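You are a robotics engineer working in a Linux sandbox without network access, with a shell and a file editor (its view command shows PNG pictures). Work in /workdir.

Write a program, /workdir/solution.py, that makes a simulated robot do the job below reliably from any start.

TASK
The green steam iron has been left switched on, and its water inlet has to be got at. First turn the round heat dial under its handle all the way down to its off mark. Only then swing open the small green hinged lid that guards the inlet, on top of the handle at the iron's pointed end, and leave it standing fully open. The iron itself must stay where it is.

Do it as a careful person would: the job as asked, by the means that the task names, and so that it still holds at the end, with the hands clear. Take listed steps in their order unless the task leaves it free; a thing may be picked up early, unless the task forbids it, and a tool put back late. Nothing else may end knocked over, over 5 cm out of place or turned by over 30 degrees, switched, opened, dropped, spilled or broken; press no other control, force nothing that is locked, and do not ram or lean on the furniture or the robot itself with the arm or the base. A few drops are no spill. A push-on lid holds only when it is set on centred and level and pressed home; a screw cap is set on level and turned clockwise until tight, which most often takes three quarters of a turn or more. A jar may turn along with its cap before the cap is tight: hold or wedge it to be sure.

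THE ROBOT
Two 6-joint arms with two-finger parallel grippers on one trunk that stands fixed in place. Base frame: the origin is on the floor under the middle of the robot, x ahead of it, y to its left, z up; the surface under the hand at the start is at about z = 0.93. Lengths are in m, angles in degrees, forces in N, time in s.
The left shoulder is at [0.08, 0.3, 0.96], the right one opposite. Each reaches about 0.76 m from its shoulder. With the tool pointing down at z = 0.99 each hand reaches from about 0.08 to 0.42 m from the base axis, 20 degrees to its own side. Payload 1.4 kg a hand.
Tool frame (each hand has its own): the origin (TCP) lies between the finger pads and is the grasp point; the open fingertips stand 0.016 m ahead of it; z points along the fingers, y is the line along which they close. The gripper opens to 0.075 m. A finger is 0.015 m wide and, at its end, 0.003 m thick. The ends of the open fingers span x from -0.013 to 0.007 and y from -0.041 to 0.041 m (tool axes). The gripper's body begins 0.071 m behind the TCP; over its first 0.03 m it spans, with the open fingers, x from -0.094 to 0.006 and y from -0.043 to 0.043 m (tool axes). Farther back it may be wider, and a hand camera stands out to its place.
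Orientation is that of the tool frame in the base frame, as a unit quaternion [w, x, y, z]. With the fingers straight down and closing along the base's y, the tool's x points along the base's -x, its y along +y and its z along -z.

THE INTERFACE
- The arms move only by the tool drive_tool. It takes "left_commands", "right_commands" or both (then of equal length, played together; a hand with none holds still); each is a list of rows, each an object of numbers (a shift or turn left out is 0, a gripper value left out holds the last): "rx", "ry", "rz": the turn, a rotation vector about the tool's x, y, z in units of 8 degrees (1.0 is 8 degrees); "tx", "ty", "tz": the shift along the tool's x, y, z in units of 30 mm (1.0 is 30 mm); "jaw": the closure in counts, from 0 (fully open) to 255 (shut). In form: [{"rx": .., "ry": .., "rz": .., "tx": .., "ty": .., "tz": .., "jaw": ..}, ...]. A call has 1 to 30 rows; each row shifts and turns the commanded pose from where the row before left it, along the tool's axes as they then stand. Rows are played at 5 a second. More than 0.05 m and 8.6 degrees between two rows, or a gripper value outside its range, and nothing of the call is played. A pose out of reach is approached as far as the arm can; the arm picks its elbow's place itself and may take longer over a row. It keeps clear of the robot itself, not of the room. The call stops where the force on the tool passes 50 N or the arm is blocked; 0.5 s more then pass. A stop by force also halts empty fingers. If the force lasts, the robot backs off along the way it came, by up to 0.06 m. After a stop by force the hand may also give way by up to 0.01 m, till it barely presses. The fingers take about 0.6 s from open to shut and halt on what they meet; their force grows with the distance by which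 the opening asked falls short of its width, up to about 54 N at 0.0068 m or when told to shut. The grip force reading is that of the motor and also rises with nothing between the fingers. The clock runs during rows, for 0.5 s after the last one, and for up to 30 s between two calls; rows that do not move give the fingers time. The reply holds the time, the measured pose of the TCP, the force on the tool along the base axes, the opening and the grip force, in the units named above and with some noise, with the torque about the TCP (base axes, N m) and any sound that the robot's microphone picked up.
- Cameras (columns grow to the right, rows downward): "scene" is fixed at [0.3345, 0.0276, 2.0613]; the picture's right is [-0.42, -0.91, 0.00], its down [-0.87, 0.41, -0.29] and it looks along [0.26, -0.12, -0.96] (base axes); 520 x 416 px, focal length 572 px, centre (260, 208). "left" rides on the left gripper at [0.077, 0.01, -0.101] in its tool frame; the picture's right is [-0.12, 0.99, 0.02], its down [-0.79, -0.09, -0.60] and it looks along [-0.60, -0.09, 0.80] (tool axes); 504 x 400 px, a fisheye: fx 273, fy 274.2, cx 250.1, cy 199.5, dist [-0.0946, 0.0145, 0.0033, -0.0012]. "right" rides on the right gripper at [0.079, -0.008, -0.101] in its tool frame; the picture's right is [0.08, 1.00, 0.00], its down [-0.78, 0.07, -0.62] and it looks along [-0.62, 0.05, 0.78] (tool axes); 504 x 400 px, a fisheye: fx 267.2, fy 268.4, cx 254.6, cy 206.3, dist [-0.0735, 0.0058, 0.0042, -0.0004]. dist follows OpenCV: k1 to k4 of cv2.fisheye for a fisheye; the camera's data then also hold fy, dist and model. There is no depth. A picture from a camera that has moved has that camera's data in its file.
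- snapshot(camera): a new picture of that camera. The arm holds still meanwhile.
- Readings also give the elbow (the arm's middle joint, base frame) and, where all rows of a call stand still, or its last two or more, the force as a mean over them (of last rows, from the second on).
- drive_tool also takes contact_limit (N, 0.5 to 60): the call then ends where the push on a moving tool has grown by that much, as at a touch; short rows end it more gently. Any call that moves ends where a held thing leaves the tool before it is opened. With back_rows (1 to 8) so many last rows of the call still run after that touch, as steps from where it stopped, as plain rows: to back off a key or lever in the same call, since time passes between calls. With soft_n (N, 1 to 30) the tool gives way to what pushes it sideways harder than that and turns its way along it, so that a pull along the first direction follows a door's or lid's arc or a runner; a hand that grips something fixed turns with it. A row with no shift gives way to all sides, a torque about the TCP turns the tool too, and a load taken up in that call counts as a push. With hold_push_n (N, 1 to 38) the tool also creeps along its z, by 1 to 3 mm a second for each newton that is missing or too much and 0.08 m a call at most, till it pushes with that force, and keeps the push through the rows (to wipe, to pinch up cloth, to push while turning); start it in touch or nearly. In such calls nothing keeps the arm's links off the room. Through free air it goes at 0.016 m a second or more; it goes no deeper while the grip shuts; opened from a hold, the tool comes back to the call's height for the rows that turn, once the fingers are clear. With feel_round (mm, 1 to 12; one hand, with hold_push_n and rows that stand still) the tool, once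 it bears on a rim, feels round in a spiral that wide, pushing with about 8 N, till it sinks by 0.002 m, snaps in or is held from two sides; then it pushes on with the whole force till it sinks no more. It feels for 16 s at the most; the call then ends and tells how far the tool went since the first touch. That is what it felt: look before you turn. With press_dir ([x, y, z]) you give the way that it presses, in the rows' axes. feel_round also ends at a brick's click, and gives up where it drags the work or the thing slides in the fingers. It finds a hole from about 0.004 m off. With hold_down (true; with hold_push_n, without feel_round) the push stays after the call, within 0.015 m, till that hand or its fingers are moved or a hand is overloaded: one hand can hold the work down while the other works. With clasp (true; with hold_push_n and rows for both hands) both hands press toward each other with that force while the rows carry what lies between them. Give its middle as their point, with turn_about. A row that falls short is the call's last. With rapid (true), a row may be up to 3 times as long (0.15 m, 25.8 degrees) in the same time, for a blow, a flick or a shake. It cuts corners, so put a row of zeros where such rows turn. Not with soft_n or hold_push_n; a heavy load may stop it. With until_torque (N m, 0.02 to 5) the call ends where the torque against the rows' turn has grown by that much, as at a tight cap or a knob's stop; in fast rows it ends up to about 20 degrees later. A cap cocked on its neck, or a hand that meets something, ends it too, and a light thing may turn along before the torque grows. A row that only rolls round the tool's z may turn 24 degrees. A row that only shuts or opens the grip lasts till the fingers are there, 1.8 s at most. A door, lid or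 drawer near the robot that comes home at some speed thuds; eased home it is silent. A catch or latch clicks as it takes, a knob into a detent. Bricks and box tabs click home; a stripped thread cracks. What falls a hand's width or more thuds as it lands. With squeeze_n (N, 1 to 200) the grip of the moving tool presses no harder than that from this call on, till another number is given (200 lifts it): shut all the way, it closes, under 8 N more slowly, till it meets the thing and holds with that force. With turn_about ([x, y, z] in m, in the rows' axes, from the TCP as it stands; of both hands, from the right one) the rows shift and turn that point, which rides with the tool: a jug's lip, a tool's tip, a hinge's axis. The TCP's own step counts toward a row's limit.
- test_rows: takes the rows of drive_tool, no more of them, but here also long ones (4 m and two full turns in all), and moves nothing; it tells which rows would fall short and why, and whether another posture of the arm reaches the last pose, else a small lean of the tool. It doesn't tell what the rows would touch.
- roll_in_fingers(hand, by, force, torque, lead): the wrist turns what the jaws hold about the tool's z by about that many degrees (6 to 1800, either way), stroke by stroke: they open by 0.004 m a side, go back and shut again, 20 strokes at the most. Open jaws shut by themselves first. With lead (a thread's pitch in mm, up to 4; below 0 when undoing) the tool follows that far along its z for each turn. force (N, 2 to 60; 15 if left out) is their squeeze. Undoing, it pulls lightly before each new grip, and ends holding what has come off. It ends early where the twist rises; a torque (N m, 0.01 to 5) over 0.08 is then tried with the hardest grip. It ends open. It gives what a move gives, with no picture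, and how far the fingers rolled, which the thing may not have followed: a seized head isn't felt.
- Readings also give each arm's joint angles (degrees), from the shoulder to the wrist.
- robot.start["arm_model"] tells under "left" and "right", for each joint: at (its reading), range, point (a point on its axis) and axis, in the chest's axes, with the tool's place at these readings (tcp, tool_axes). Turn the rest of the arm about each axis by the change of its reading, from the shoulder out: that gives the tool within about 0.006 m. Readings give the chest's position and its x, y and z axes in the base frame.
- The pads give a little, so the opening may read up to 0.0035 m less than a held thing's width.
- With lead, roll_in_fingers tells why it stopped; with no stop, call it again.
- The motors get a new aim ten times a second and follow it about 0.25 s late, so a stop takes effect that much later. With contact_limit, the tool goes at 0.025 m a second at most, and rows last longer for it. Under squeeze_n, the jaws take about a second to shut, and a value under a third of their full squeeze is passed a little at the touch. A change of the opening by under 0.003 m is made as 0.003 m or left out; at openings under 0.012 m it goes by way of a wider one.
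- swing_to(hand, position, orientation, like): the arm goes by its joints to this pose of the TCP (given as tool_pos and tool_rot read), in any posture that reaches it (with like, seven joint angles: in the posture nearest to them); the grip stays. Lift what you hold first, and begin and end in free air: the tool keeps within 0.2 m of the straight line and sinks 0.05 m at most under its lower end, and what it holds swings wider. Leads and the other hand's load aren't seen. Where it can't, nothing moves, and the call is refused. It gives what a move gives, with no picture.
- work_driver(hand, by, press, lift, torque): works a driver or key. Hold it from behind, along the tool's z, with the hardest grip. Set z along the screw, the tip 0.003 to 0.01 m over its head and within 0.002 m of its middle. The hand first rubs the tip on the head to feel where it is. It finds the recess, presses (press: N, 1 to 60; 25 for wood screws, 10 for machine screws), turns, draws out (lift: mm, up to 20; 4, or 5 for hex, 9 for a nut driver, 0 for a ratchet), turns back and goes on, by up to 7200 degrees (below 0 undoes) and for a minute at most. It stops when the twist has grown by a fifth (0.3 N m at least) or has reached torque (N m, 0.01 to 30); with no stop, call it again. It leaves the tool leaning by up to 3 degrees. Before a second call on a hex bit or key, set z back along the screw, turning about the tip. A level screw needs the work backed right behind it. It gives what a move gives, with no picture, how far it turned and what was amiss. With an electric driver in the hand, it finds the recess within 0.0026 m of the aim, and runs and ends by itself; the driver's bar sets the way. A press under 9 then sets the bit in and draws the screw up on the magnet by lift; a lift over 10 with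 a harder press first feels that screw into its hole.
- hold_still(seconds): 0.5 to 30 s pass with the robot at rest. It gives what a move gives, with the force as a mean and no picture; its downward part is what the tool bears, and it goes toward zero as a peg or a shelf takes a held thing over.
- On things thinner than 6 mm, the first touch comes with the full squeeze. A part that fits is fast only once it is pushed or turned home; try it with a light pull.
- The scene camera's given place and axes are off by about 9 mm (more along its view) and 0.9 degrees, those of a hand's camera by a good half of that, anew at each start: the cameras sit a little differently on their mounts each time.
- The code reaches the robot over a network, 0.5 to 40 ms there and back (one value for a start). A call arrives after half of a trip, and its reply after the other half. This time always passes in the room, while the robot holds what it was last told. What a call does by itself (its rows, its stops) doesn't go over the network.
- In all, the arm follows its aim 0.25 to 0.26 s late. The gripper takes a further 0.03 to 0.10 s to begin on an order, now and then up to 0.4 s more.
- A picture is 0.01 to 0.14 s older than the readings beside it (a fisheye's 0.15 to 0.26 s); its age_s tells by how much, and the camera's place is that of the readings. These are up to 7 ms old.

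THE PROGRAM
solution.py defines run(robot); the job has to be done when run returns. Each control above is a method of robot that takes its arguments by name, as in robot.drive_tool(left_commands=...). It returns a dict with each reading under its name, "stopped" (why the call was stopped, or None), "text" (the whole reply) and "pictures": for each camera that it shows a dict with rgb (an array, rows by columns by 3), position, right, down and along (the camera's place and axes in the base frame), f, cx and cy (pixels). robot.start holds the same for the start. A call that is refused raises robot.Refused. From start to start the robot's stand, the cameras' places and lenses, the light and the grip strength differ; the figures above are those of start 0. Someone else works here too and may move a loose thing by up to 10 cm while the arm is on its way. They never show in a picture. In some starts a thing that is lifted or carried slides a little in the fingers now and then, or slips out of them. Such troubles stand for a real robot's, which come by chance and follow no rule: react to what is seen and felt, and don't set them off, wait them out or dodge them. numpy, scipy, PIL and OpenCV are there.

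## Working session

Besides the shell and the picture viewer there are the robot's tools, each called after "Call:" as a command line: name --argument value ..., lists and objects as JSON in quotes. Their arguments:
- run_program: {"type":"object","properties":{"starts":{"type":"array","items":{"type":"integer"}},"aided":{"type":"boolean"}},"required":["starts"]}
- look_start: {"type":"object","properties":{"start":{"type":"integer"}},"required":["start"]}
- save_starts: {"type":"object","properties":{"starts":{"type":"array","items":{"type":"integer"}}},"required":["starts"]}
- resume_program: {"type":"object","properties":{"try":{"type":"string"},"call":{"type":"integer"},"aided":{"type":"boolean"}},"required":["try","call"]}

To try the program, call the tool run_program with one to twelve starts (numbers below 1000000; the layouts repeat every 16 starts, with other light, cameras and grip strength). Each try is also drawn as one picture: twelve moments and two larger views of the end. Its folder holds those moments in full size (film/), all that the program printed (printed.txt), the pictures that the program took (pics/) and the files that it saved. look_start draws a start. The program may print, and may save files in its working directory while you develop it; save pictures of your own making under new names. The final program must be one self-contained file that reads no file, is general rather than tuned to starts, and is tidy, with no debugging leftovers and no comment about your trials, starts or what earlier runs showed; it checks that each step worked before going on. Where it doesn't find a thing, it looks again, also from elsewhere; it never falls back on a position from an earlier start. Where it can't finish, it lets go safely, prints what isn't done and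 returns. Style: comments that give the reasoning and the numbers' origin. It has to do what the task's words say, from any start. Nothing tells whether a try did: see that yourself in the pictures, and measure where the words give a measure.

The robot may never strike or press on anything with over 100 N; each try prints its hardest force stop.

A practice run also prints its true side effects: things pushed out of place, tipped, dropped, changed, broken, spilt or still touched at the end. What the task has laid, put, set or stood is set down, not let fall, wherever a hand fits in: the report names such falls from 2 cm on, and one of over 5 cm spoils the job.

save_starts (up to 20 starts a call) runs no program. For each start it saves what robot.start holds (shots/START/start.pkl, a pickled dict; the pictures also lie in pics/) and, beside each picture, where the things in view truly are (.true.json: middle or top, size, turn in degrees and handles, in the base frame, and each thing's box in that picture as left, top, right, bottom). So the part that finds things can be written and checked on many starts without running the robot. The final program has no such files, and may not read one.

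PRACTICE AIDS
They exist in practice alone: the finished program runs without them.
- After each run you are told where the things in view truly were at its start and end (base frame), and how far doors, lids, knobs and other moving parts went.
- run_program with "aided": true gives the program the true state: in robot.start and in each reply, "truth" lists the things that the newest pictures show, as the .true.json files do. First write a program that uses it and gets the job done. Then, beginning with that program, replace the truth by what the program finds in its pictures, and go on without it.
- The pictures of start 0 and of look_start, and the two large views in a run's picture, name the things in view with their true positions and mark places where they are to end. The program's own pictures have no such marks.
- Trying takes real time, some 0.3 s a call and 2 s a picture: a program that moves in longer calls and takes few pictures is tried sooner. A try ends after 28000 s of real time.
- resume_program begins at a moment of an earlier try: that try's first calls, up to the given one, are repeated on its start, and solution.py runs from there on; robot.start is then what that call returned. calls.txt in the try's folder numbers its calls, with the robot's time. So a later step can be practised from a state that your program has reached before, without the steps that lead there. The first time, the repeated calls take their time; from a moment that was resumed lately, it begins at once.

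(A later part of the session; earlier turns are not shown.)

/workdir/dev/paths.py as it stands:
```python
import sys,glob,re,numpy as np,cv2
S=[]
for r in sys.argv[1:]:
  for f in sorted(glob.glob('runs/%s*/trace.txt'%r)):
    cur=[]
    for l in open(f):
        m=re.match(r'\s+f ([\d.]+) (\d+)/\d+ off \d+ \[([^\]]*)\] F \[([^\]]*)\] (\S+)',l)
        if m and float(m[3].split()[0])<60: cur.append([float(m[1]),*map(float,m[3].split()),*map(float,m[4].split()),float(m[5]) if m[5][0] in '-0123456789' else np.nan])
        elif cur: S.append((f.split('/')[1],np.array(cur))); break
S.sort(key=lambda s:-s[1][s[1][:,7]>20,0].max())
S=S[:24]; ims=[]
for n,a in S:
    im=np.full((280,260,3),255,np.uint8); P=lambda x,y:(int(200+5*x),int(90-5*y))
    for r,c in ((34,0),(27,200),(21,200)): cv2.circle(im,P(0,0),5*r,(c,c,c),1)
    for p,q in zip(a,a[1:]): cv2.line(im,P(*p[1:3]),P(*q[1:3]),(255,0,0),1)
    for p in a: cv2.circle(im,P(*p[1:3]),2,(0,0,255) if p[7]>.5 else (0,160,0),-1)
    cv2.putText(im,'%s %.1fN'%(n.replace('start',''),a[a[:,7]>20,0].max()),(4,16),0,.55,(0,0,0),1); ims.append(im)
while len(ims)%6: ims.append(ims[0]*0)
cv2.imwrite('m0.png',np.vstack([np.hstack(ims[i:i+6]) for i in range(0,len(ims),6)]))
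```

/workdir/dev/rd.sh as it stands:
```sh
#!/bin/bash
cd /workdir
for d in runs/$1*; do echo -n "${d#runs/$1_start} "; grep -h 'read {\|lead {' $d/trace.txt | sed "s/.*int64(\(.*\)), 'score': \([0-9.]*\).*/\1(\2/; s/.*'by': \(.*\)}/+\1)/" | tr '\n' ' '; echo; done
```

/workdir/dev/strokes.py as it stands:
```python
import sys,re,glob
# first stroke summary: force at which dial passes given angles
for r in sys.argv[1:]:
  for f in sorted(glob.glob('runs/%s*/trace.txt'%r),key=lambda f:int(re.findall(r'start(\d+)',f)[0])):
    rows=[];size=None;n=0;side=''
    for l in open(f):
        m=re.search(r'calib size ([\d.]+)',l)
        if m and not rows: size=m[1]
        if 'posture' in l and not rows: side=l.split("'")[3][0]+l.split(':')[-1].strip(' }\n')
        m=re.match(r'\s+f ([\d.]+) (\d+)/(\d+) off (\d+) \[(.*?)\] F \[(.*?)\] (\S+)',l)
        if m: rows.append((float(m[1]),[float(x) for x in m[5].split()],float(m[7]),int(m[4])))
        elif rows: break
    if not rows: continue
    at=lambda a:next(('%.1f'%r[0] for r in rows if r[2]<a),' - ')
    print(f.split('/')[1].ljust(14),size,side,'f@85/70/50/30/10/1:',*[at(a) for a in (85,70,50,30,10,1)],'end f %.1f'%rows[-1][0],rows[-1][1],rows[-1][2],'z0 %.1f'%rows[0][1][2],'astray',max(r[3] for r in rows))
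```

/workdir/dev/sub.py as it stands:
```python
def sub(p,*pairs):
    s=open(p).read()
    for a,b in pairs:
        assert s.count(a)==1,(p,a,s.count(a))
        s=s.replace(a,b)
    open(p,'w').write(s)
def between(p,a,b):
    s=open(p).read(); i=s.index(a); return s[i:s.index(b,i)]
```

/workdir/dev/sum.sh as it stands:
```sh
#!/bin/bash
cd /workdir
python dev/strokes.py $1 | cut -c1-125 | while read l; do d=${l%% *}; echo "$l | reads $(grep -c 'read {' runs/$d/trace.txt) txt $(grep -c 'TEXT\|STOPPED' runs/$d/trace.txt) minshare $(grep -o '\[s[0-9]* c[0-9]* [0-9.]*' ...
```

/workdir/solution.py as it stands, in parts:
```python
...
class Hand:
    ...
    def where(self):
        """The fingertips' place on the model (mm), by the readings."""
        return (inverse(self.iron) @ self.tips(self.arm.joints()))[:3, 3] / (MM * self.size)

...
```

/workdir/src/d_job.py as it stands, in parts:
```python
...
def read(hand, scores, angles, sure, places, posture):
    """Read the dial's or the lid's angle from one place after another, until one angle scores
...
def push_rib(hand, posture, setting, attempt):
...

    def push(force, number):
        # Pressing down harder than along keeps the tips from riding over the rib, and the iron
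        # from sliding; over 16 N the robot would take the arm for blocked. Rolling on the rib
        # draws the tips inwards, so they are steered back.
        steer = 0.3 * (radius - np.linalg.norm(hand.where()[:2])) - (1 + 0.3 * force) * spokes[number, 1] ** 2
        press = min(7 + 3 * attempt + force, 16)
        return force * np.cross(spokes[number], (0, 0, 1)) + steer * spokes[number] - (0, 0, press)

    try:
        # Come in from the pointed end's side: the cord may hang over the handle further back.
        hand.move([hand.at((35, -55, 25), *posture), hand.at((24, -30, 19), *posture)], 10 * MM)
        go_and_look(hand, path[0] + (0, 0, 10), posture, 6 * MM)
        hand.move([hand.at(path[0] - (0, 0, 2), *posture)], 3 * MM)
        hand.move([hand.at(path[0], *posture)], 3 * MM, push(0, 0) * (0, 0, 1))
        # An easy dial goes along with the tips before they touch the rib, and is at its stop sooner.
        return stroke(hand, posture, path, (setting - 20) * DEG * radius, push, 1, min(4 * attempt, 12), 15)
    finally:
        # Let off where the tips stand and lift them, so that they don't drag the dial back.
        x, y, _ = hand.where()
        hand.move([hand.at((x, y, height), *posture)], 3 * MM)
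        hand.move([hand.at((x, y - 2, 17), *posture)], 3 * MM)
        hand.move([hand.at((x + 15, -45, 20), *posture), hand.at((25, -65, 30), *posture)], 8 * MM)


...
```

```bash
cd /workdir && python3 - <<'E'
exec(open('dev/sub.py').read())
p='src/d_job.py'
sub(p,(between(p,"    def push(force, number):","    try:\n        # Come in"),'''    def push(force, number):
        # Along x the arm is soft, and would spring far if the tips slipped off. So the push leans
        # inwards while it runs that way, to keep them off the rim, and never points back to the nose.
        along = np.minimum(np.cross(spokes[number], (0, 0, 1)), (0, 1, 1))
        inwards = (1 + 0.3 * force) * along[0] ** 2 + 0.3 * (np.linalg.norm(hand.where()[:2]) - radius)
        # Pressing down keeps the tips from riding over the rib, and the iron from sliding.
        press = min(7 + 3 * attempt + force, 16)
        return force * along - inwards * spokes[number] - (0, 0, press)

'''),("min(4 * attempt, 12), 15)","min(4 * attempt, 12), 18)"))
E
cat src/*.py dev/hook.py | sed 's/push, 1, min(4 \* attempt, 12), 18)/push, 1, 17, 18)/' > solution.py; grep -c 'push, 1, 17, 18' solution.py
```

```text
1
```

Call:
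run_program --starts '[26,1028,1033]' --aided true

```text
start 26: the program ran to its end; ended at 140 s after 127 calls; force stops 0; side effects: none; picture: runs/035_start26/film.png
truly, at the start (base frame, m): iron heat dial middle [0.718, -0.054, 0.912], turned to 90.0 degrees (shut 0.0, open 270.0); iron filler lid middle [0.708, -0.153, 0.953], turned to 15.0 degrees (shut 0.0, open 85.0); measuring jug middle [0.521, -0.308, 0.922], turned 132.0 degrees; mobile phone middle [0.61, 0.605, 0.856], turned -104.0 degrees
truly, at the end (base frame, m): iron heat dial middle [0.719, -0.054, 0.912], turned to 0.0 degrees (shut 0.0, open 270.0); iron filler lid middle [0.709, -0.146, 0.973], turned to 85.0 degrees (shut 0.0, open 85.0); measuring jug middle [0.521, -0.308, 0.922], turned 132.0 degrees; mobile phone middle [0.61, 0.605, 0.856], turned -104.0 degrees
truly, parts that move: iron heat dial turns from 0 (shut) to 270 (open) degrees: 90 at the start, -0 to 90 on the way, 0 at the end; iron filler lid turns from 0 (shut) to 85 (open) degrees: 15 at the start, 14.7 to 85 on the way, 85 at the end; iron steam button slides from 0 (shut) to 4 (open) mm: -0 at the start, -0 to -0 on the way, -0 at the end; iron spray button slides from 0 (shut) to 4 (open) mm: -0 at the start, -0 to -0 on the way, -0 at the end
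The dial is off and the lid stands fully open.

start 1028: the program ran to its end; ended at 146 s after 135 calls; force stops 0; side effects: none; picture: runs/035_start1028/film.png
truly, at the start (base frame, m): iron heat dial middle [0.652, 0.044, 0.879], turned to 90.0 degrees (shut 0.0, open 270.0); iron filler lid middle [0.656, -0.053, 0.92], turned to 15.0 degrees (shut 0.0, open 85.0); measuring jug middle [0.497, -0.381, 0.89], turned 75.0 degrees; mobile phone middle [0.418, 0.604, 0.825], turned -59.0 degrees; steam iron middle [0.653, 0.028, 0.88], turned -88.0 degrees; iron cord middle [0.778, 0.29, 0.856]; iron steam button middle [0.653, 0.009, 0.936], slid to -0.0 (shut 0.0, open 0.004); iron spray button middle [0.654, -0.017, 0.931], slid to -0.0 (shut 0.0, open 0.004); lining piece middle [0.797, 0.43, 0.822], its own corners [[0.645, 0.53, 0.822], [0.672, 0.308, 0.822], [0.94, 0.339, 0.824], [0.915, 0.555, 0.822]], 96% lying open
truly, at the end (base frame, m): iron heat dial middle [0.655, 0.045, 0.879], turned to 0.0 degrees (shut 0.0, open 270.0); iron filler lid middle [0.657, -0.045, 0.94], turned to 85.0 degrees (shut 0.0, open 85.0); measuring jug middle [0.497, -0.381, 0.89], turned 75.0 degrees; mobile phone middle [0.418, 0.604, 0.825], turned -59.0 degrees; steam iron middle [0.655, 0.029, 0.88], turned -88.0 degrees; iron cord middle [0.78, 0.291, 0.856]; iron steam button middle [0.655, 0.01, 0.936], slid to -0.0 (shut 0.0, open 0.004); iron spray button middle [0.656, -0.016, 0.931], slid to -0.0 (shut 0.0, open 0.004); lining piece middle [0.797, 0.43, 0.822], its own corners [[0.645, 0.529, 0.822], [0.672, 0.309, 0.822], [0.939, 0.339, 0.824], [0.914, 0.555, 0.822]], 96% lying open
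truly, parts that move: iron heat dial turns from 0 (shut) to 270 (open) degrees: 90 at the start, -0 to 90 on the way, 0 at the end; iron filler lid turns from 0 (shut) to 85 (open) degrees: 15 at the start, 14.7 to 85 on the way, 85 at the end; iron steam button slides from 0 (shut) to 4 (open) mm: -0 at the start, -0 to -0 on the way, -0 at the end; iron spray button slides from 0 (shut) to 4 (open) mm: -0 at the start, -0 to -0 on the way, -0 at the end
The dial is off and the lid stands fully open.

start 1033: the program ran to its end; ended at 178 s after 155 calls; force stops 0; side effects: none; picture: runs/035_start1033/film.png
truly, at the start (base frame, m): iron heat dial middle [0.722, 0.036, 0.886], turned to 90.0 degrees (shut 0.0, open 270.0); iron filler lid middle [0.719, -0.062, 0.926], turned to 15.0 degrees (shut 0.0, open 85.0); measuring jug middle [0.548, -0.244, 0.896], turned 61.0 degrees; mobile phone middle [0.548, 0.602, 0.832], turned -125.0 degrees; steam iron middle [0.722, 0.02, 0.886], turned -92.0 degrees; iron cord middle [0.838, 0.286, 0.865]; iron steam button middle [0.721, 0.001, 0.943], slid to -0.0 (shut 0.0, open 0.004)
truly, at the end (base frame, m): iron heat dial middle [0.723, 0.035, 0.886], turned to 0.0 degrees (shut 0.0, open 270.0); iron filler lid middle [0.72, -0.055, 0.946], turned to 85.0 degrees (shut 0.0, open 85.0); measuring jug middle [0.548, -0.244, 0.896], turned 61.0 degrees; mobile phone middle [0.548, 0.602, 0.832], turned -125.0 degrees
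truly, parts that move: iron heat dial turns from 0 (shut) to 270 (open) degrees: 90 at the start, -0 to 90 on the way, 0 at the end; iron filler lid turns from 0 (shut) to 85 (open) degrees: 15 at the start, 14.7 to 85 on the way, 85 at the end; iron steam button slides from 0 (shut) to 4 (open) mm: -0 at the start, -0 to -0 on the way, -0 at the end; iron spray button slides from 0 (shut) to 4 (open) mm: -0 at the start, -0 to -0 on the way, -0 at the end
The dial is off and the lid stands fully open.
```

```bash
cd /workdir && for s in 26 1028 1033; do awk '/posture/{n++} n==1' runs/035_start$s/trace.txt | grep '^ *f \|STOPPED' | sed 's/ 14\.[0-9] \[/ [/' | cut -c1-130 | tail -21 | awk 'NR%2'; echo; done
```

```text
    f 1.8 38/60 off 5 [-30.8  -7.7   7.9] F [  1.8 -11.1  10.8] -0.0 [0.718, -0.054, 0.91] slid [0.3 1.8 1.1] 0.74
    f 3.0 41/60 off 4 [-30.6  -4.3   7.9] F [ 1.5 -8.5 11.3] -0.0 [0.718, -0.054, 0.91] slid [0.2 1.6 1.1] 0.74
    f 4.5 41/60 off 4 [-30.6  -3.5   8. ] F [  2.3 -11.1  13. ] -0.0 [0.718, -0.054, 0.91] slid [0.4 1.5 0.7] 0.76
    f 6.2 44/60 off 3 [-30.4  -0.6   7.9] F [  1.7 -12.4  14.6] -0.0 [0.718, -0.054, 0.91] slid [0.3 1.8 1. ] 0.73
    f 7.8 45/60 off 3 [-30.4   1.    7.8] F [  3.9 -13.9  17.4] -0.0 [0.718, -0.054, 0.91] slid [0.4 2.2 0.9] 0.74
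    f 9.2 46/60 off 3 [-30.2   2.1   7.9] F [ -0.7 -12.   18.2] -0.0 [0.718, -0.054, 0.91] slid [0.4 2.1 1.3] 0.74
    f 11.0 48/60 off 3 [-29.6   4.6   7.8] F [ -0.8 -13.4  17.8] -0.0 [0.718, -0.054, 0.91] slid [0.6 2.  1.2] 0.74
    f 12.5 49/60 off 3 [-29.7   4.8   7.7] F [  1.2 -17.1  17.4] -0.0 [0.718, -0.054, 0.91] slid [0.8 2.1 0.9] 0.73
    f 14.5 49/60 off 3 [-29.7   4.9   7.8] F [ -2.6 -15.2  17.8] -0.0 [0.718, -0.054, 0.91] slid [0.9 2.3 0.8] 0.72
    f 16.5 49/60 off 3 [-29.9   5.1   7.7] F [  1.7 -23.2  18.5] -0.0 [0.718, -0.054, 0.91] slid [1.5 2.6 0.5] 0.74
    f 18.0 49/60 off 3 [-29.9   5.2   7.8] F [ -1.5 -17.5  18. ] -0.0 [0.718, -0.054, 0.91] slid [1.4 2.6 0.5] 0.73

    f 10.0 11/60 off 2 [ -7.8 -23.4   8.2] F [ 7.2 -3.7 14.9] 73.1 [0.652, 0.044, 0.878] slid [-2.2  0.4  0.5] 0.66
    f 9.5 18/60 off 3 [-13.3 -19.8   8.1] F [ 6.9 -6.8 16.9] 61.2 [0.652, 0.044, 0.878] slid [-1.6  0.6  0.3] 0.68
    f 9.8 27/60 off 5 [-17.8 -13.7   8. ] F [ 6.3 -7.9 16.6] 46.4 [0.652, 0.044, 0.878] slid [-1.4  0.7  0.4] 0.68
    f 9.0 40/60 off 5 [-21.3  -3.    8.1] F [ 4.3 -8.7 15.9] 24.0 [0.652, 0.044, 0.878] slid [-0.7  1.4  0.6] 0.72
    f 7.5 53/60 off 5 [-21.    6.7   8.1] F [  4.9 -14.7  18.1] -0.0 [0.652, 0.044, 0.878] slid [-0.2  2.   0.5] 0.73
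    f 8.0 53/60 off 5 [-21.1   6.7   8. ] F [  5.2 -18.4  19.5] -0.0 [0.652, 0.044, 0.878] slid [-0.4  2.4  0.4] 0.74
    f 10.0 53/60 off 5 [-21.    6.7   8. ] F [  4.6 -20.6  20.3] -0.0 [0.652, 0.044, 0.878] slid [-0.3  2.4  0.5] 0.71
    f 12.0 53/60 off 5 [-21.    6.8   8. ] F [  6.3 -23.1  20.9] -0.0 [0.652, 0.044, 0.878] slid [0.4 2.7 0. ] 0.71
    f 14.0 53/60 off 5 [-20.9   6.8   8. ] F [  5.7 -23.7  20.7] -0.0 [0.652, 0.044, 0.878] slid [ 1.   2.8 -0. ] 0.72
    f 16.0 53/60 off 5 [-20.9   6.8   8.1] F [  5.4 -26.6  20.8] -0.0 [0.653, 0.044, 0.878] slid [ 1.1  3.2 -0.3] 0.72
    f 18.0 53/60 off 5 [-21.    6.7   8.1] F [  3.3 -24.1  20. ] -0.0 [0.654, 0.045, 0.878] slid [0.8 4.8 0.1] 0.71

    f 6.2 29/60 off 6 [-18.  -11.7   8. ] F [ 4.9 -1.2 11.9] 31.1 [0.722, 0.035, 0.884] slid [-1.7  0.2  1.7] 0.69
    f 6.8 38/60 off 7 [-19.9  -4.7   7.9] F [ 3.9 -4.9 12.9] 15.4 [0.722, 0.035, 0.884] slid [-1.8  0.1  1.9] 0.70
    f 3.1 48/60 off 7 [-19.6   2.8   8.1] F [ 1.9 -7.1 11.8] -0.0 [0.722, 0.035, 0.884] slid [-1.6  0.7  1.7] 0.65
    f 4.6 51/60 off 6 [-19.9   4.9   8. ] F [  0.6 -13.8  14.4] -0.0 [0.722, 0.035, 0.884] slid [-1.2  0.8  1.6] 0.63
    f 6.1 51/60 off 6 [-19.9   5.4   7.5] F [ -1.6 -18.8  15. ] -0.0 [0.722, 0.035, 0.884] slid [-1.2  0.7  1.6] 0.64
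    f 8.1 51/60 off 6 [-20.1   4.9   8.1] F [  2.9 -13.6  16.8] -0.0 [0.722, 0.035, 0.884] slid [-1.3  0.9  1.4] 0.66
    f 10.1 51/60 off 6 [-20.1   4.9   8. ] F [  2.8 -15.5  17. ] -0.0 [0.722, 0.035, 0.884] slid [-1.4  0.9  1.6] 0.67
    f 12.1 51/60 off 6 [-20.    4.9   7.9] F [  4.7 -12.6  17.4] -0.0 [0.722, 0.035, 0.884] slid [-1.7  0.9  1.7] 0.70
    f 14.1 51/60 off 6 [-19.9   4.9   8.1] F [  1.9 -18.6  17.1] -0.0 [0.723, 0.035, 0.884] slid [-1.9  1.1  1.1] 0.68
    f 16.1 51/60 off 7 [-19.9   5.    8.2] F [  2.5 -18.5  18.7] -0.0 [0.723, 0.035, 0.884] slid [-1.5  1.6  1.7] 0.69
    f 18.0 51/60 off 7 [-19.9   5.    8.3] F [  1.3 -22.8  17.8] -0.0 [0.723, 0.035, 0.884] slid [-1.7  2.   1.6] 0.65
```

```bash
cd /workdir && cat src/*.py dev/hook.py > solution.py
```

```text
(no output)
```

Call:
run_program --starts '[1100,1101,1102,1103,1104,1105,1106,1107,1108,1109,1111,1113]' --aided true

```text
start 1100: the program ran to its end; ended at 115 s after 95 calls; force stops 0; side effects: none; picture: runs/036_start1100/film.png
truly, at the start (base frame, m): iron heat dial middle [0.66, 0.024, 0.904], turned to 90.0 degrees (shut 0.0, open 270.0); iron filler lid middle [0.661, -0.076, 0.946], turned to 15.0 degrees (shut 0.0, open 85.0); mobile phone middle [0.452, 0.593, 0.849], turned -31.0 degrees; iron spray button middle [0.661, -0.039, 0.957], slid to -0.0 (shut 0.0, open 0.004); steam iron middle [0.66, 0.007, 0.905], turned -90.0 degrees; iron steam button middle [0.661, -0.012, 0.962], slid to -0.0 (shut 0.0, open 0.004); flap pocket middle [0.812, -0.327, 0.849], its own corners [[0.712, -0.164, 0.846], [0.622, -0.304, 0.846], [0.874, -0.481, 0.848], [0.978, -0.319, 0.849]], 100% lying open; iron cord middle [0.828, 0.341, 0.858]; lining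 piece middle [0.821, 0.415, 0.846], its own corners [[0.667, 0.522, 0.846], [0.688, 0.294, 0.845], [0.964, 0.317, 0.848], [0.945, 0.54, 0.845]], 96% lying open
truly, at the end (base frame, m): iron heat dial middle [0.661, 0.023, 0.904], turned to 0.0 degrees (shut 0.0, open 270.0); iron filler lid middle [0.661, -0.069, 0.966], turned to 85.0 degrees (shut 0.0, open 85.0); mobile phone middle [0.452, 0.593, 0.849], turned -31.0 degrees; steam iron middle [0.66, 0.007, 0.905], turned -90.0 degrees; iron spray button middle [0.661, -0.039, 0.957], slid to -0.0 (shut 0.0, open 0.004); iron steam button middle [0.661, -0.012, 0.962], slid to -0.0 (shut 0.0, open 0.004); iron cord middle [0.828, 0.341, 0.858]; lining piece middle [0.821, 0.415, 0.846], its own corners [[0.667, 0.522, 0.846], [0.688, 0.294, 0.845], [0.964, 0.317, 0.848], [0.945, 0.54, 0.845]], 96% lying open
truly, parts that move: iron heat dial turns from 0 (shut) to 270 (open) degrees: 90 at the start, -0 to 90 on the way, 0 at the end; iron filler lid turns from 0 (shut) to 85 (open) degrees: 15 at the start, 14.8 to 85 on the way, 85 at the end; iron spray button slides from 0 (shut) to 4 (open) mm: -0 at the start, -0 to -0 on the way, -0 at the end; iron steam button slides from 0 (shut) to 4 (open) mm: -0 at the start, -0 to -0 on the way, -0 at the end
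The dial is off and the lid stands fully open.

start 1101: the program ran to its end; ended at 144 s after 125 calls; force stops 0; side effects: none; picture: runs/036_start1101/film.png
truly, at the start (base frame, m): iron heat dial middle [0.701, 0.035, 0.989], turned to 90.0 degrees (shut 0.0, open 270.0); iron filler lid middle [0.71, -0.073, 1.033], turned to 15.0 degrees (shut 0.0, open 85.0); measuring jug middle [0.545, -0.277, 1.0], turned -88.0 degrees; mobile phone middle [0.456, 0.711, 0.928], turned -88.0 degrees; wallet middle [0.388, 0.838, 0.934], turned -92.0 degrees
truly, at the end (base frame, m): iron heat dial middle [0.702, 0.035, 0.989], turned to 0.0 degrees (shut 0.0, open 270.0); iron filler lid middle [0.71, -0.065, 1.055], turned to 85.0 degrees (shut 0.0, open 85.0); mobile phone middle [0.456, 0.711, 0.928], turned -88.0 degrees; measuring jug middle [0.545, -0.277, 1.0], turned -88.0 degrees; wallet middle [0.388, 0.838, 0.934], turned -92.0 degrees
truly, parts that move: iron heat dial turns from 0 (shut) to 270 (open) degrees: 90 at the start, -0 to 90 on the way, 0 at the end; iron filler lid turns from 0 (shut) to 85 (open) degrees: 15 at the start, 14.7 to 85 on the way, 85 at the end; iron steam button slides from 0 (shut) to 5 (open) mm: -0 at the start, -0 to -0 on the way, -0 at the end; iron spray button slides from 0 (shut) to 5 (open) mm: -0 at the start, -0 to -0 on the way, -0 at the end
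The dial is off and the lid stands fully open.

start 1102: the program ran to its end; ended at 130 s after 102 calls; force stops 0; side effects: none; picture: runs/036_start1102/film.png
truly, at the start (base frame, m): iron heat dial middle [0.675, 0.034, 0.976], turned to 90.0 degrees (shut 0.0, open 270.0); iron filler lid middle [0.676, -0.074, 1.02], turned to 15.0 degrees (shut 0.0, open 85.0); measuring jug middle [0.498, -0.396, 0.987], turned -176.0 degrees; mobile phone middle [0.454, 0.699, 0.916], turned -91.0 degrees
truly, at the end (base frame, m): iron heat dial middle [0.675, 0.033, 0.976], turned to 0.0 degrees (shut 0.0, open 270.0); iron filler lid middle [0.676, -0.066, 1.042], turned to 85.0 degrees (shut 0.0, open 85.0); measuring jug middle [0.498, -0.396, 0.987], turned -176.0 degrees; mobile phone middle [0.454, 0.699, 0.916], turned -91.0 degrees
truly, parts that move: iron heat dial turns from 0 (shut) to 270 (open) degrees: 90 at the start, -0 to 90 on the way, 0 at the end; iron filler lid turns from 0 (shut) to 85 (open) degrees: 15 at the start, 14.8 to 85 on the way, 85 at the end; iron steam button slides from 0 (shut) to 5 (open) mm: -0 at the start, -0 to -0 on the way, -0 at the end; iron spray button slides from 0 (shut) to 5 (open) mm: -0 at the start, -0 to -0 on the way, -0 at the end
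The dial is off and the lid stands fully open.

start 1103: the program ran to its end; ended at 125 s after 95 calls; force stops 0; side effects: none; picture: runs/036_start1103/film.png
truly, at the start (base frame, m): iron heat dial middle [0.689, 0.023, 1.007], turned to 90.0 degrees (shut 0.0, open 270.0); iron filler lid middle [0.695, -0.086, 1.052], turned to 15.0 degrees (shut 0.0, open 85.0); measuring jug middle [0.515, -0.351, 1.019], turned 2.0 degrees; mobile phone middle [0.425, 0.687, 0.946], turned -75.0 degrees
truly, at the end (base frame, m): iron heat dial middle [0.689, 0.023, 1.007], turned to 0.0 degrees (shut 0.0, open 270.0); iron filler lid middle [0.695, -0.078, 1.075], turned to 85.0 degrees (shut 0.0, open 85.0); mobile phone middle [0.425, 0.687, 0.946], turned -75.0 degrees; measuring jug middle [0.515, -0.351, 1.019], turned 2.0 degrees
truly, parts that move: iron heat dial turns from 0 (shut) to 270 (open) degrees: 90 at the start, -0 to 90 on the way, 0 at the end; iron filler lid turns from 0 (shut) to 85 (open) degrees: 15 at the start, 14.8 to 85 on the way, 85 at the end; iron steam button slides from 0 (shut) to 5 (open) mm: -0 at the start, -0 to -0 on the way, -0 at the end; iron spray button slides from 0 (shut) to 5 (open) mm: -0 at the start, -0 to -0 on the way, -0 at the end
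The dial is off and the lid stands fully open.

start 1104: the program ran to its end; ended at 134 s after 109 calls; force stops 0; side effects: none; picture: runs/036_start1104/film.png
truly, at the start (base frame, m): iron heat dial middle [0.679, -0.029, 0.996], turned to 90.0 degrees (shut 0.0, open 270.0); iron filler lid middle [0.668, -0.138, 1.041], turned to 15.0 degrees (shut 0.0, open 85.0); measuring jug middle [0.442, -0.413, 1.007], turned -46.0 degrees
truly, at the end (base frame, m): iron heat dial middle [0.679, -0.03, 0.996], turned to 0.0 degrees (shut 0.0, open 270.0); iron filler lid middle [0.669, -0.13, 1.064], turned to 85.0 degrees (shut 0.0, open 85.0); measuring jug middle [0.442, -0.413, 1.007], turned -46.0 degrees
truly, parts that move: iron heat dial turns from 0 (shut) to 270 (open) degrees: 90 at the start, -0 to 90 on the way, 0 at the end; iron filler lid turns from 0 (shut) to 85 (open) degrees: 15 at the start, 14.8 to 85 on the way, 85 at the end; iron steam button slides from 0 (shut) to 5 (open) mm: -0 at the start, -0 to -0 on the way, -0 at the end; iron spray button slides from 0 (shut) to 5 (open) mm: -0 at the start, -0 to -0 on the way, -0 at the end
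The dial is off and the lid stands fully open.

start 1105: the program ran to its end; ended at 191 s after 181 calls; force stops 0; side effects: none; picture: runs/036_start1105/film.png
truly, at the start (base frame, m): iron heat dial middle [0.682, 0.048, 0.913], turned to 90.0 degrees (shut 0.0, open 270.0); iron filler lid middle [0.67, -0.052, 0.954], turned to 15.0 degrees (shut 0.0, open 85.0); steam iron middle [0.68, 0.031, 0.913], turned -96.0 degrees; flap pocket middle [0.791, -0.321, 0.857], its own corners [[0.711, -0.146, 0.854], [0.604, -0.274, 0.854], [0.834, -0.482, 0.856], [0.957, -0.333, 0.857]], 100% lying open; iron spray button middle [0.675, -0.015, 0.965], slid to -0.0 (shut 0.0, open 0.004); iron steam button middle [0.678, 0.012, 0.971], slid to -0.0 (shut 0.0, open 0.004); mobile phone middle [0.571, 0.675, 0.857], turned -68.0 degrees
truly, at the end (base frame, m): iron heat dial middle [0.682, 0.047, 0.913], turned to 0.0 degrees (shut 0.0, open 270.0); iron filler lid middle [0.672, -0.045, 0.975], turned to 85.0 degrees (shut 0.0, open 85.0); steam iron middle [0.68, 0.031, 0.913], turned -96.0 degrees; iron steam button middle [0.678, 0.012, 0.971], slid to -0.0 (shut 0.0, open 0.004); mobile phone middle [0.571, 0.675, 0.857], turned -68.0 degrees; iron spray button middle [0.675, -0.015, 0.965], slid to -0.0 (shut 0.0, open 0.004)
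truly, parts that move: iron heat dial turns from 0 (shut) to 270 (open) degrees: 90 at the start, -0 to 90 on the way, 0 at the end; iron filler lid turns from 0 (shut) to 85 (open) degrees: 15 at the start, 14.5 to 85 on the way, 85 at the end; iron spray button slides from 0 (shut) to 4 (open) mm: -0 at the start, -0 to -0 on the way, -0 at the end; iron steam button slides from 0 (shut) to 4 (open) mm: -0 at the start, -0 to -0 on the way, -0 at the end
The dial is off and the lid stands fully open.

start 1106: the program ran to its end; ended at 123 s after 103 calls; force stops 0; side effects: none; picture: runs/036_start1106/film.png
truly, at the start (base frame, m): iron heat dial middle [0.715, -0.021, 0.971], turned to 90.0 degrees (shut 0.0, open 270.0); iron filler lid middle [0.712, -0.127, 1.015], turned to 15.0 degrees (shut 0.0, open 85.0); measuring jug middle [0.515, -0.431, 0.982], turned 137.0 degrees; mobile phone middle [0.474, 0.621, 0.912], turned -88.0 degrees
truly, at the end (base frame, m): iron heat dial middle [0.715, -0.021, 0.971], turned to 0.0 degrees (shut 0.0, open 270.0); iron filler lid middle [0.713, -0.12, 1.037], turned to 85.0 degrees (shut 0.0, open 85.0); mobile phone middle [0.474, 0.621, 0.912], turned -88.0 degrees; measuring jug middle [0.515, -0.431, 0.982], turned 137.0 degrees
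truly, parts that move: iron heat dial turns from 0 (shut) to 270 (open) degrees: 90 at the start, -0 to 90 on the way, 0 at the end; iron filler lid turns from 0 (shut) to 85 (open) degrees: 15 at the start, 14.8 to 85 on the way, 85 at the end; iron steam button slides from 0 (shut) to 5 (open) mm: -0 at the start, -0 to -0 on the way, -0 at the end; iron spray button slides from 0 (shut) to 5 (open) mm: -0 at the start, -0 to -0 on the way, -0 at the end
The dial is off and the lid stands fully open.

start 1107: the program ran to its end; ended at 120 s after 96 calls; force stops 0; side effects: none; picture: runs/036_start1107/film.png
truly, at the start (base frame, m): iron heat dial middle [0.682, -0.014, 0.965], turned to 90.0 degrees (shut 0.0, open 270.0); iron filler lid middle [0.679, -0.12, 1.009], turned to 15.0 degrees (shut 0.0, open 85.0); measuring jug middle [0.468, -0.415, 0.976], turned 32.0 degrees
truly, at the end (base frame, m): iron heat dial middle [0.683, -0.014, 0.965], turned to 0.0 degrees (shut 0.0, open 270.0); iron filler lid middle [0.679, -0.112, 1.031], turned to 85.0 degrees (shut 0.0, open 85.0); measuring jug middle [0.468, -0.415, 0.976], turned 32.0 degrees
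truly, parts that move: iron heat dial turns from 0 (shut) to 270 (open) degrees: 90 at the start, -0 to 90 on the way, 0 at the end; iron filler lid turns from 0 (shut) to 85 (open) degrees: 15 at the start, 14.8 to 85 on the way, 85 at the end; iron steam button slides from 0 (shut) to 5 (open) mm: -0 at the start, -0 to -0 on the way, -0 at the end; iron spray button slides from 0 (shut) to 5 (open) mm: -0 at the start, -0 to -0 on the way, -0 at the end
The dial is off and the lid stands fully open.

start 1108: the program ran to its end; ended at 133 s after 115 calls; force stops 0; side effects: none; picture: runs/036_start1108/film.png
truly, at the start (base frame, m): iron heat dial middle [0.652, 0.044, 0.879], turned to 90.0 degrees (shut 0.0, open 270.0); iron filler lid middle [0.656, -0.053, 0.92], turned to 15.0 degrees (shut 0.0, open 85.0); measuring jug middle [0.497, -0.381, 0.89], turned 75.0 degrees; mobile phone middle [0.418, 0.604, 0.825], turned -59.0 degrees; steam iron middle [0.653, 0.028, 0.88], turned -88.0 degrees; iron cord middle [0.778, 0.29, 0.856]; iron steam button middle [0.653, 0.009, 0.936], slid to -0.0 (shut 0.0, open 0.004); iron spray button middle [0.654, -0.017, 0.931], slid to -0.0 (shut 0.0, open 0.004); lining piece middle [0.797, 0.43, 0.822], its own corners [[0.645, 0.53, 0.822], [0.672, 0.308, 0.822], [0.94, 0.339, 0.824], [0.915, 0.555, 0.822]], 96% lying open
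truly, at the end (base frame, m): iron heat dial middle [0.653, 0.044, 0.879], turned to 0.0 degrees (shut 0.0, open 270.0); iron filler lid middle [0.656, -0.046, 0.94], turned to 85.0 degrees (shut 0.0, open 85.0); measuring jug middle [0.497, -0.381, 0.89], turned 75.0 degrees; mobile phone middle [0.418, 0.604, 0.825], turned -59.0 degrees; steam iron middle [0.653, 0.028, 0.88], turned -88.0 degrees; iron cord middle [0.779, 0.291, 0.856]; iron steam button middle [0.654, 0.009, 0.936], slid to -0.0 (shut 0.0, open 0.004); iron spray button middle [0.655, -0.017, 0.931], slid to -0.0 (shut 0.0, open 0.004); lining piece middle [0.797, 0.43, 0.822], its own corners [[0.645, 0.53, 0.822], [0.672, 0.308, 0.822], [0.94, 0.339, 0.824], [0.915, 0.555, 0.822]], 96% lying open
truly, parts that move: iron heat dial turns from 0 (shut) to 270 (open) degrees: 90 at the start, -0 to 90 on the way, 0 at the end; iron filler lid turns from 0 (shut) to 85 (open) degrees: 15 at the start, 14.8 to 85 on the way, 85 at the end; iron steam button slides from 0 (shut) to 4 (open) mm: -0 at the start, -0 to -0 on the way, -0 at the end; iron spray button slides from 0 (shut) to 4 (open) mm: -0 at the start, -0 to -0 on the way, -0 at the end
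The dial is off and the lid stands fully open.

start 1109: the program ran to its end; ended at 121 s after 103 calls; force stops 0; side effects: none; picture: runs/036_start1109/film.png
truly, at the start (base frame, m): iron heat dial middle [0.7, 0.062, 0.893], turned to 90.0 degrees (shut 0.0, open 270.0); iron filler lid middle [0.707, -0.036, 0.934], turned to 15.0 degrees (shut 0.0, open 85.0); measuring jug middle [0.53, -0.356, 0.903], turned 21.0 degrees; steam iron middle [0.701, 0.046, 0.893], turned -86.0 degrees; mobile phone middle [0.46, 0.695, 0.838], turned -82.0 degrees; iron steam button middle [0.703, 0.027, 0.95], slid to -0.0 (shut 0.0, open 0.004); iron cord middle [0.821, 0.306, 0.868]; iron spray button middle [0.705, 0.0, 0.945], slid to -0.0 (shut 0.0, open 0.004)
truly, at the end (base frame, m): iron heat dial middle [0.7, 0.062, 0.893], turned to 0.3 degrees (shut 0.0, open 270.0); iron filler lid middle [0.707, -0.029, 0.954], turned to 85.0 degrees (shut 0.0, open 85.0); measuring jug middle [0.53, -0.356, 0.903], turned 21.0 degrees; steam iron middle [0.701, 0.046, 0.893], turned -86.0 degrees; mobile phone middle [0.46, 0.695, 0.838], turned -82.0 degrees; iron steam button middle [0.703, 0.027, 0.95], slid to -0.0 (shut 0.0, open 0.004); iron cord middle [0.819, 0.307, 0.87]; iron spray button middle [0.705, 0.0, 0.945], slid to -0.0 (shut 0.0, open 0.004)
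truly, parts that move: iron heat dial turns from 0 (shut) to 270 (open) degrees: 90 at the start, -0 to 90 on the way, 0.3 at the end; iron filler lid turns from 0 (shut) to 85 (open) degrees: 15 at the start, 14.8 to 85 on the way, 85 at the end; iron steam button slides from 0 (shut) to 4 (open) mm: -0 at the start, -0 to -0 on the way, -0 at the end; iron spray button slides from 0 (shut) to 4 (open) mm: -0 at the start, -0 to -0 on the way, -0 at the end
The dial is off and the lid stands fully open.

start 1111: the program ran to its end; ended at 123 s after 101 calls; force stops 0; side effects: none; picture: runs/036_start1111/film.png
truly, at the start (base frame, m): iron heat dial middle [0.202, -0.835, 1.012], turned to 90.0 degrees (shut 0.0, open 270.0); iron filler lid middle [0.092, -0.841, 1.058], turned to 15.0 degrees (shut 0.0, open 85.0)
truly, at the end (base frame, m): iron heat dial middle [0.201, -0.835, 1.012], turned to 0.0 degrees (shut 0.0, open 270.0); iron filler lid middle [0.1, -0.841, 1.08], turned to 85.0 degrees (shut 0.0, open 85.0)
truly, parts that move: iron heat dial turns from 0 (shut) to 270 (open) degrees: 90 at the start, -0 to 90 on the way, 0 at the end; iron filler lid turns from 0 (shut) to 85 (open) degrees: 15 at the start, 14.8 to 85 on the way, 85 at the end; iron steam button slides from 0 (shut) to 5 (open) mm: -0 at the start, -0 to -0 on the way, -0 at the end; iron spray button slides from 0 (shut) to 5 (open) mm: -0 at the start, -0 to -0 on the way, -0 at the end
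The dial is off and the lid stands fully open.

start 1113: the program ran to its end; ended at 170 s after 133 calls; force stops 0; side effects: none; picture: runs/036_start1113/film.png
truly, at the start (base frame, m): iron heat dial middle [0.722, 0.036, 0.886], turned to 90.0 degrees (shut 0.0, open 270.0); iron filler lid middle [0.719, -0.062, 0.926], turned to 15.0 degrees (shut 0.0, open 85.0); measuring jug middle [0.548, -0.244, 0.896], turned 61.0 degrees; mobile phone middle [0.548, 0.602, 0.832], turned -125.0 degrees; steam iron middle [0.722, 0.02, 0.886], turned -92.0 degrees; iron cord middle [0.838, 0.286, 0.865]; iron steam button middle [0.721, 0.001, 0.943], slid to -0.0 (shut 0.0, open 0.004)
truly, at the end (base frame, m): iron heat dial middle [0.723, 0.035, 0.886], turned to 0.0 degrees (shut 0.0, open 270.0); iron filler lid middle [0.719, -0.055, 0.946], turned to 85.0 degrees (shut 0.0, open 85.0); measuring jug middle [0.548, -0.244, 0.896], turned 61.0 degrees; mobile phone middle [0.548, 0.602, 0.832], turned -125.0 degrees
truly, parts that move: iron heat dial turns from 0 (shut) to 270 (open) degrees: 90 at the start, -0 to 90.1 on the way, 0 at the end; iron filler lid turns from 0 (shut) to 85 (open) degrees: 15 at the start, 14.8 to 85 on the way, 85 at the end; iron steam button slides from 0 (shut) to 4 (open) mm: -0 at the start, -0 to -0 on the way, -0 at the end; iron spray button slides from 0 (shut) to 4 (open) mm: -0 at the start, -0 to -0 on the way, -0 at the end
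The dial is off and the lid stands fully open.
```

```bash
cd /workdir && dev/sum.sh 036; dev/rd.sh 036; python3 dev/paths.py 036
```

```text
036_start1100  0.899 r(95, 23, 90) f 1.8 2.5 2.2 1.8 1.2 1.5 end f 5.2 [-30.5, -3.0, 7.9] -0.0 z0 7.9 astra | reads 4 txt 0 minshare 0.68
036_start1101  0.973 r(95, 23, 90) f 13.8 13.2 6.9 7.9 11.1 11.1 end f 12.6 [-23.5, 4.9, 7.3] -0.0 z0 7.6 a | reads 4 txt 0 minshare 0.68
036_start1102  0.962 r(95, 23, 90) f 7.5 7.8 6.5 5.8 5.8 5.8 end f 6.8 [-26.0, 5.8, 7.2] -0.0 z0 7.4 astray | reads 4 txt 0 minshare 0.68
036_start1103  0.983 r(95, 23, 90) f 2.0 2.8 3.2 3.0 1.4 0.7 end f 2.2 [-21.4, 6.6, 7.5] -0.0 z0 7.8 astray | reads 4 txt 0 minshare 0.63
036_start1104  0.990 r(95, 23, 90) f 9.5 8.8 4.4 5.1 5.9 5.9 end f 6.9 [-26.3, 4.3, 7.6] -0.0 z0 8.0 astray | reads 4 txt 0 minshare 0.66
036_start1105  0.910 r(95, 23, 90) f  -   -   -   -   -   -  end f 18.0 [-4.8, -23.5, 8.2] 86.8 z0 8.4 astr | reads 5 txt 0 minshare 0.70
036_start1106  0.964 r(95, 23, 90) f 6.5 5.8 2.9 2.1 3.4 3.6 end f 4.9 [-26.4, 5.2, 7.5] -0.0 z0 7.8 astray | reads 4 txt 0 minshare 0.59
036_start1107  0.954 r(95, 23, 90) f 1.8 3.2 3.0 2.8 2.5 2.5 end f 5.5 [-28.6, -4.8, 7.7] -0.0 z0 7.6 astra | reads 4 txt 0 minshare 0.66
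036_start1108  0.871 r(95, 23, 90) f 9.8 10.8 9.5 9.0 8.8 8.8 end f 9.0 [-24.7, 5.6, 7.5] -0.0 z0 7.5 astra | reads 8 txt 0 minshare 0.60
036_start1109  0.884 r(95, 23, 90) f 2.8 3.0 2.2 1.5 1.0 1.0 end f 5.5 [-29.4, -0.2, 7.7] -0.0 z0 7.6 astra | reads 5 txt 0 minshare 0.65
036_start1111  0.982 r(95, 23, 90) f 5.5 5.5 2.8 2.5 2.5 2.5 end f 5.8 [-26.5, 6.3, 6.8] -0.0 z0 7.2 astray | reads 4 txt 0 minshare 0.70
036_start1113  0.887 l(86, 23, 90) f 6.0 6.0 6.0 6.0 3.0 3.0 end f 8.2 [-26.5, 2.0, 8.5] -0.0 z0 8.8 astray | reads 6 txt 0 minshare 0.68
1100 90(0.281 +0.141) 0(0.294 +0.145) 14(0.562 +0.343) 86(0.675 +0.27) 
1101 89(0.291 +0.135) 1(0.296 +0.147) 15(0.571 +0.299) 86(0.762 +0.387) 
1102 89(0.29 +0.138) 1(0.296 +0.147) 15(0.759 +0.498) 85(0.817 +0.377) 
1103 89(0.29 +0.13) 0(0.297 +0.148) 15(0.729 +0.477) 84(0.791 +0.426) 
1104 89(0.286 +0.132) 0(0.294 +0.146) 15(0.715 +0.481) 86(0.781 +0.355) 
1105 90(0.281 +0.131) 86(0.279 +0.125) 0(0.291 +0.147) 15(0.708 +0.417) 86(0.792 +0.36) 
1106 90(0.287 +0.134) 0(0.295 +0.148) 15(0.796 +0.48) 86(0.827 +0.39) 
1107 89(0.288 +0.134) 0(0.297 +0.147) 15(0.709 +0.422) 86(0.806 +0.38) 
1108 89(0.172 +0.007) 92(0.222 +0.068) 90(0.293 +0.146) -2(0.211 +0.051) -3(0.24 +0.07) -1(0.296 +0.131) 14(0.564 +0.283) 85(0.78 +0.344) 
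1109 90(0.269 +0.11) 113(0.134 +0.02) 1(0.293 +0.135) 14(0.624 +0.447) 85(0.697 +0.273) 
1111 90(0.287 +0.136) 0(0.297 +0.147) 15(0.743 +0.502) 86(0.841 +0.447) 
1113 89(0.264 +0.143) 3(0.268 +0.095) 2(0.294 +0.146) 15(0.617 +0.259) 17(0.663 +0.417) 84(0.694 +0.244) 
```

```bash
cd /workdir && awk '/posture/{n++} n==1' runs/036_start1105/trace.txt | grep '^ *f ' | sed 's/ 14\.[0-9] \[[^]]*\]//' | cut -c5-110 | awk '(NR>10 && NR<=24 && NR%2) || NR>=38'
```

```text
f 8.8 6/60 off 3 [ -3.8 -23.9   8.3] F [10.9 -7.3 17.1] 89.4 slid [-2.6 -0.6  1.9] 0.74
f 10.8 6/60 off 3 [ -4.  -23.9   8.3] F [12.6 -9.7 17.6] 89.1 slid [-2.7 -0.8  2. ] 0.73
f 12.8 6/60 off 3 [ -3.9 -23.8   8.2] F [13.  -9.6 18.4] 88.9 slid [-2.7 -0.4  1.9] 0.74
f 14.8 7/60 off 3 [ -4.2 -23.8   8.2] F [ 16.4 -10.2  17.5] 88.4 slid [-3.2 -0.9  1.9] 0.75
f 16.5 7/60 off 3 [ -4.5 -23.6   8.2] F [ 15.7 -10.8  16.7] 87.7 slid [-2.8 -0.6  2.2] 0.77
f 18.0 7/60 off 3 [ -4.7 -23.5   8.2] F [ 15.5 -10.3  16.6] 86.9 slid [-3.1 -0.8  2.5] 0.76
f 0.0 0/58 off 1 [  0.2 -27.6   8.5] F [ 3.1 -5.5 11.6] 86.5 slid [-0.9  0.4  1. ] 0.72
f 13.2 8/58 off 3 [ -6.8 -23.6   8.3] F [ 11.9 -11.1  17.7] 82.6 slid [-2.3 -0.3  1.4] 0.76
f 14.0 10/58 off 3 [ -9.  -22.7   8.2] F [11.4 -9.3 17.1] 77.1 slid [-2.1 -0.4  1.4] 0.79
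f 14.5 17/58 off 1 [-15.3 -21.1   8.3] F [ 9.5 -7.7 15. ] 65.3 slid [-1.7 -0.4  1.6] 0.81
f 13.8 25/58 off 1 [-21.8 -16.6   8.3] F [ 6.4 -8.3 15.5] 51.3 slid [-1.4  0.   1.8] 0.82
f 6.9 28/58 off 1 [-23.6 -13.5   8.2] F [ 3.2 -8.9 16.7] 44.9 slid [-1.3  0.4  2.2] 0.81
f 7.1 32/58 off 0 [-25.   -9.9   8.1] F [ 4.7 -9.3 16.3] 37.7 slid [-1.3  0.4  2.4] 0.80
f 7.1 34/58 off 0 [-25.5  -8.4   8.1] F [  4.5 -12.4  17.3] 34.9 slid [-1.2  0.7  2.3] 0.81
f 7.6 35/58 off 1 [-25.9  -7.1   8.3] F [  3.8 -13.1  17.8] 31.4 slid [-1.1  0.8  2.2] 0.82
f 8.4 36/58 off 1 [-26.   -6.5   8.4] F [  4.  -12.3  17.3] 29.8 slid [-1.   1.2  2.1] 0.78
f 9.1 37/58 off 1 [-26.1  -4.9   8.3] F [  0.9 -11.4  18.1] 25.7 slid [-0.9  1.1  2.1] 0.81
f 9.9 39/58 off 1 [-26.4  -3.8   8.3] F [  1.9 -12.6  15.7] 22.6 slid [-0.6  1.2  1.9] 0.81
f 10.4 42/58 off 0 [-26.8  -0.5   8.1] F [ -0.2 -11.9  16. ] 13.6 slid [-0.8  1.2  2.1] 0.79
f 10.6 42/58 off 1 [-26.7  -0.    8.1] F [  2.6 -16.5  18.2] 13.1 slid [-0.5  1.5  1.8] 0.81
f 11.6 43/58 off 0 [-26.6   0.6   8.1] F [  1.7 -15.4  16.6] 11.5 slid [-0.3  1.5  1.9] 0.81
f 12.4 47/58 off 2 [-25.    4.6   8.1] F [  1.1 -14.   17.6] -0.0 slid [-0.7  1.5  2.3] 0.81
f 12.4 47/58 off 2 [-25.    4.7   8.1] F [  3.1 -18.1  18.1] -0.0 slid [-0.6  1.6  2.1] 0.78
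f 13.4 47/58 off 2 [-25.1   4.7   8.1] F [  0.  -15.6  18.8] -0.0 slid [-0.4  1.7  2.1] 0.80
```

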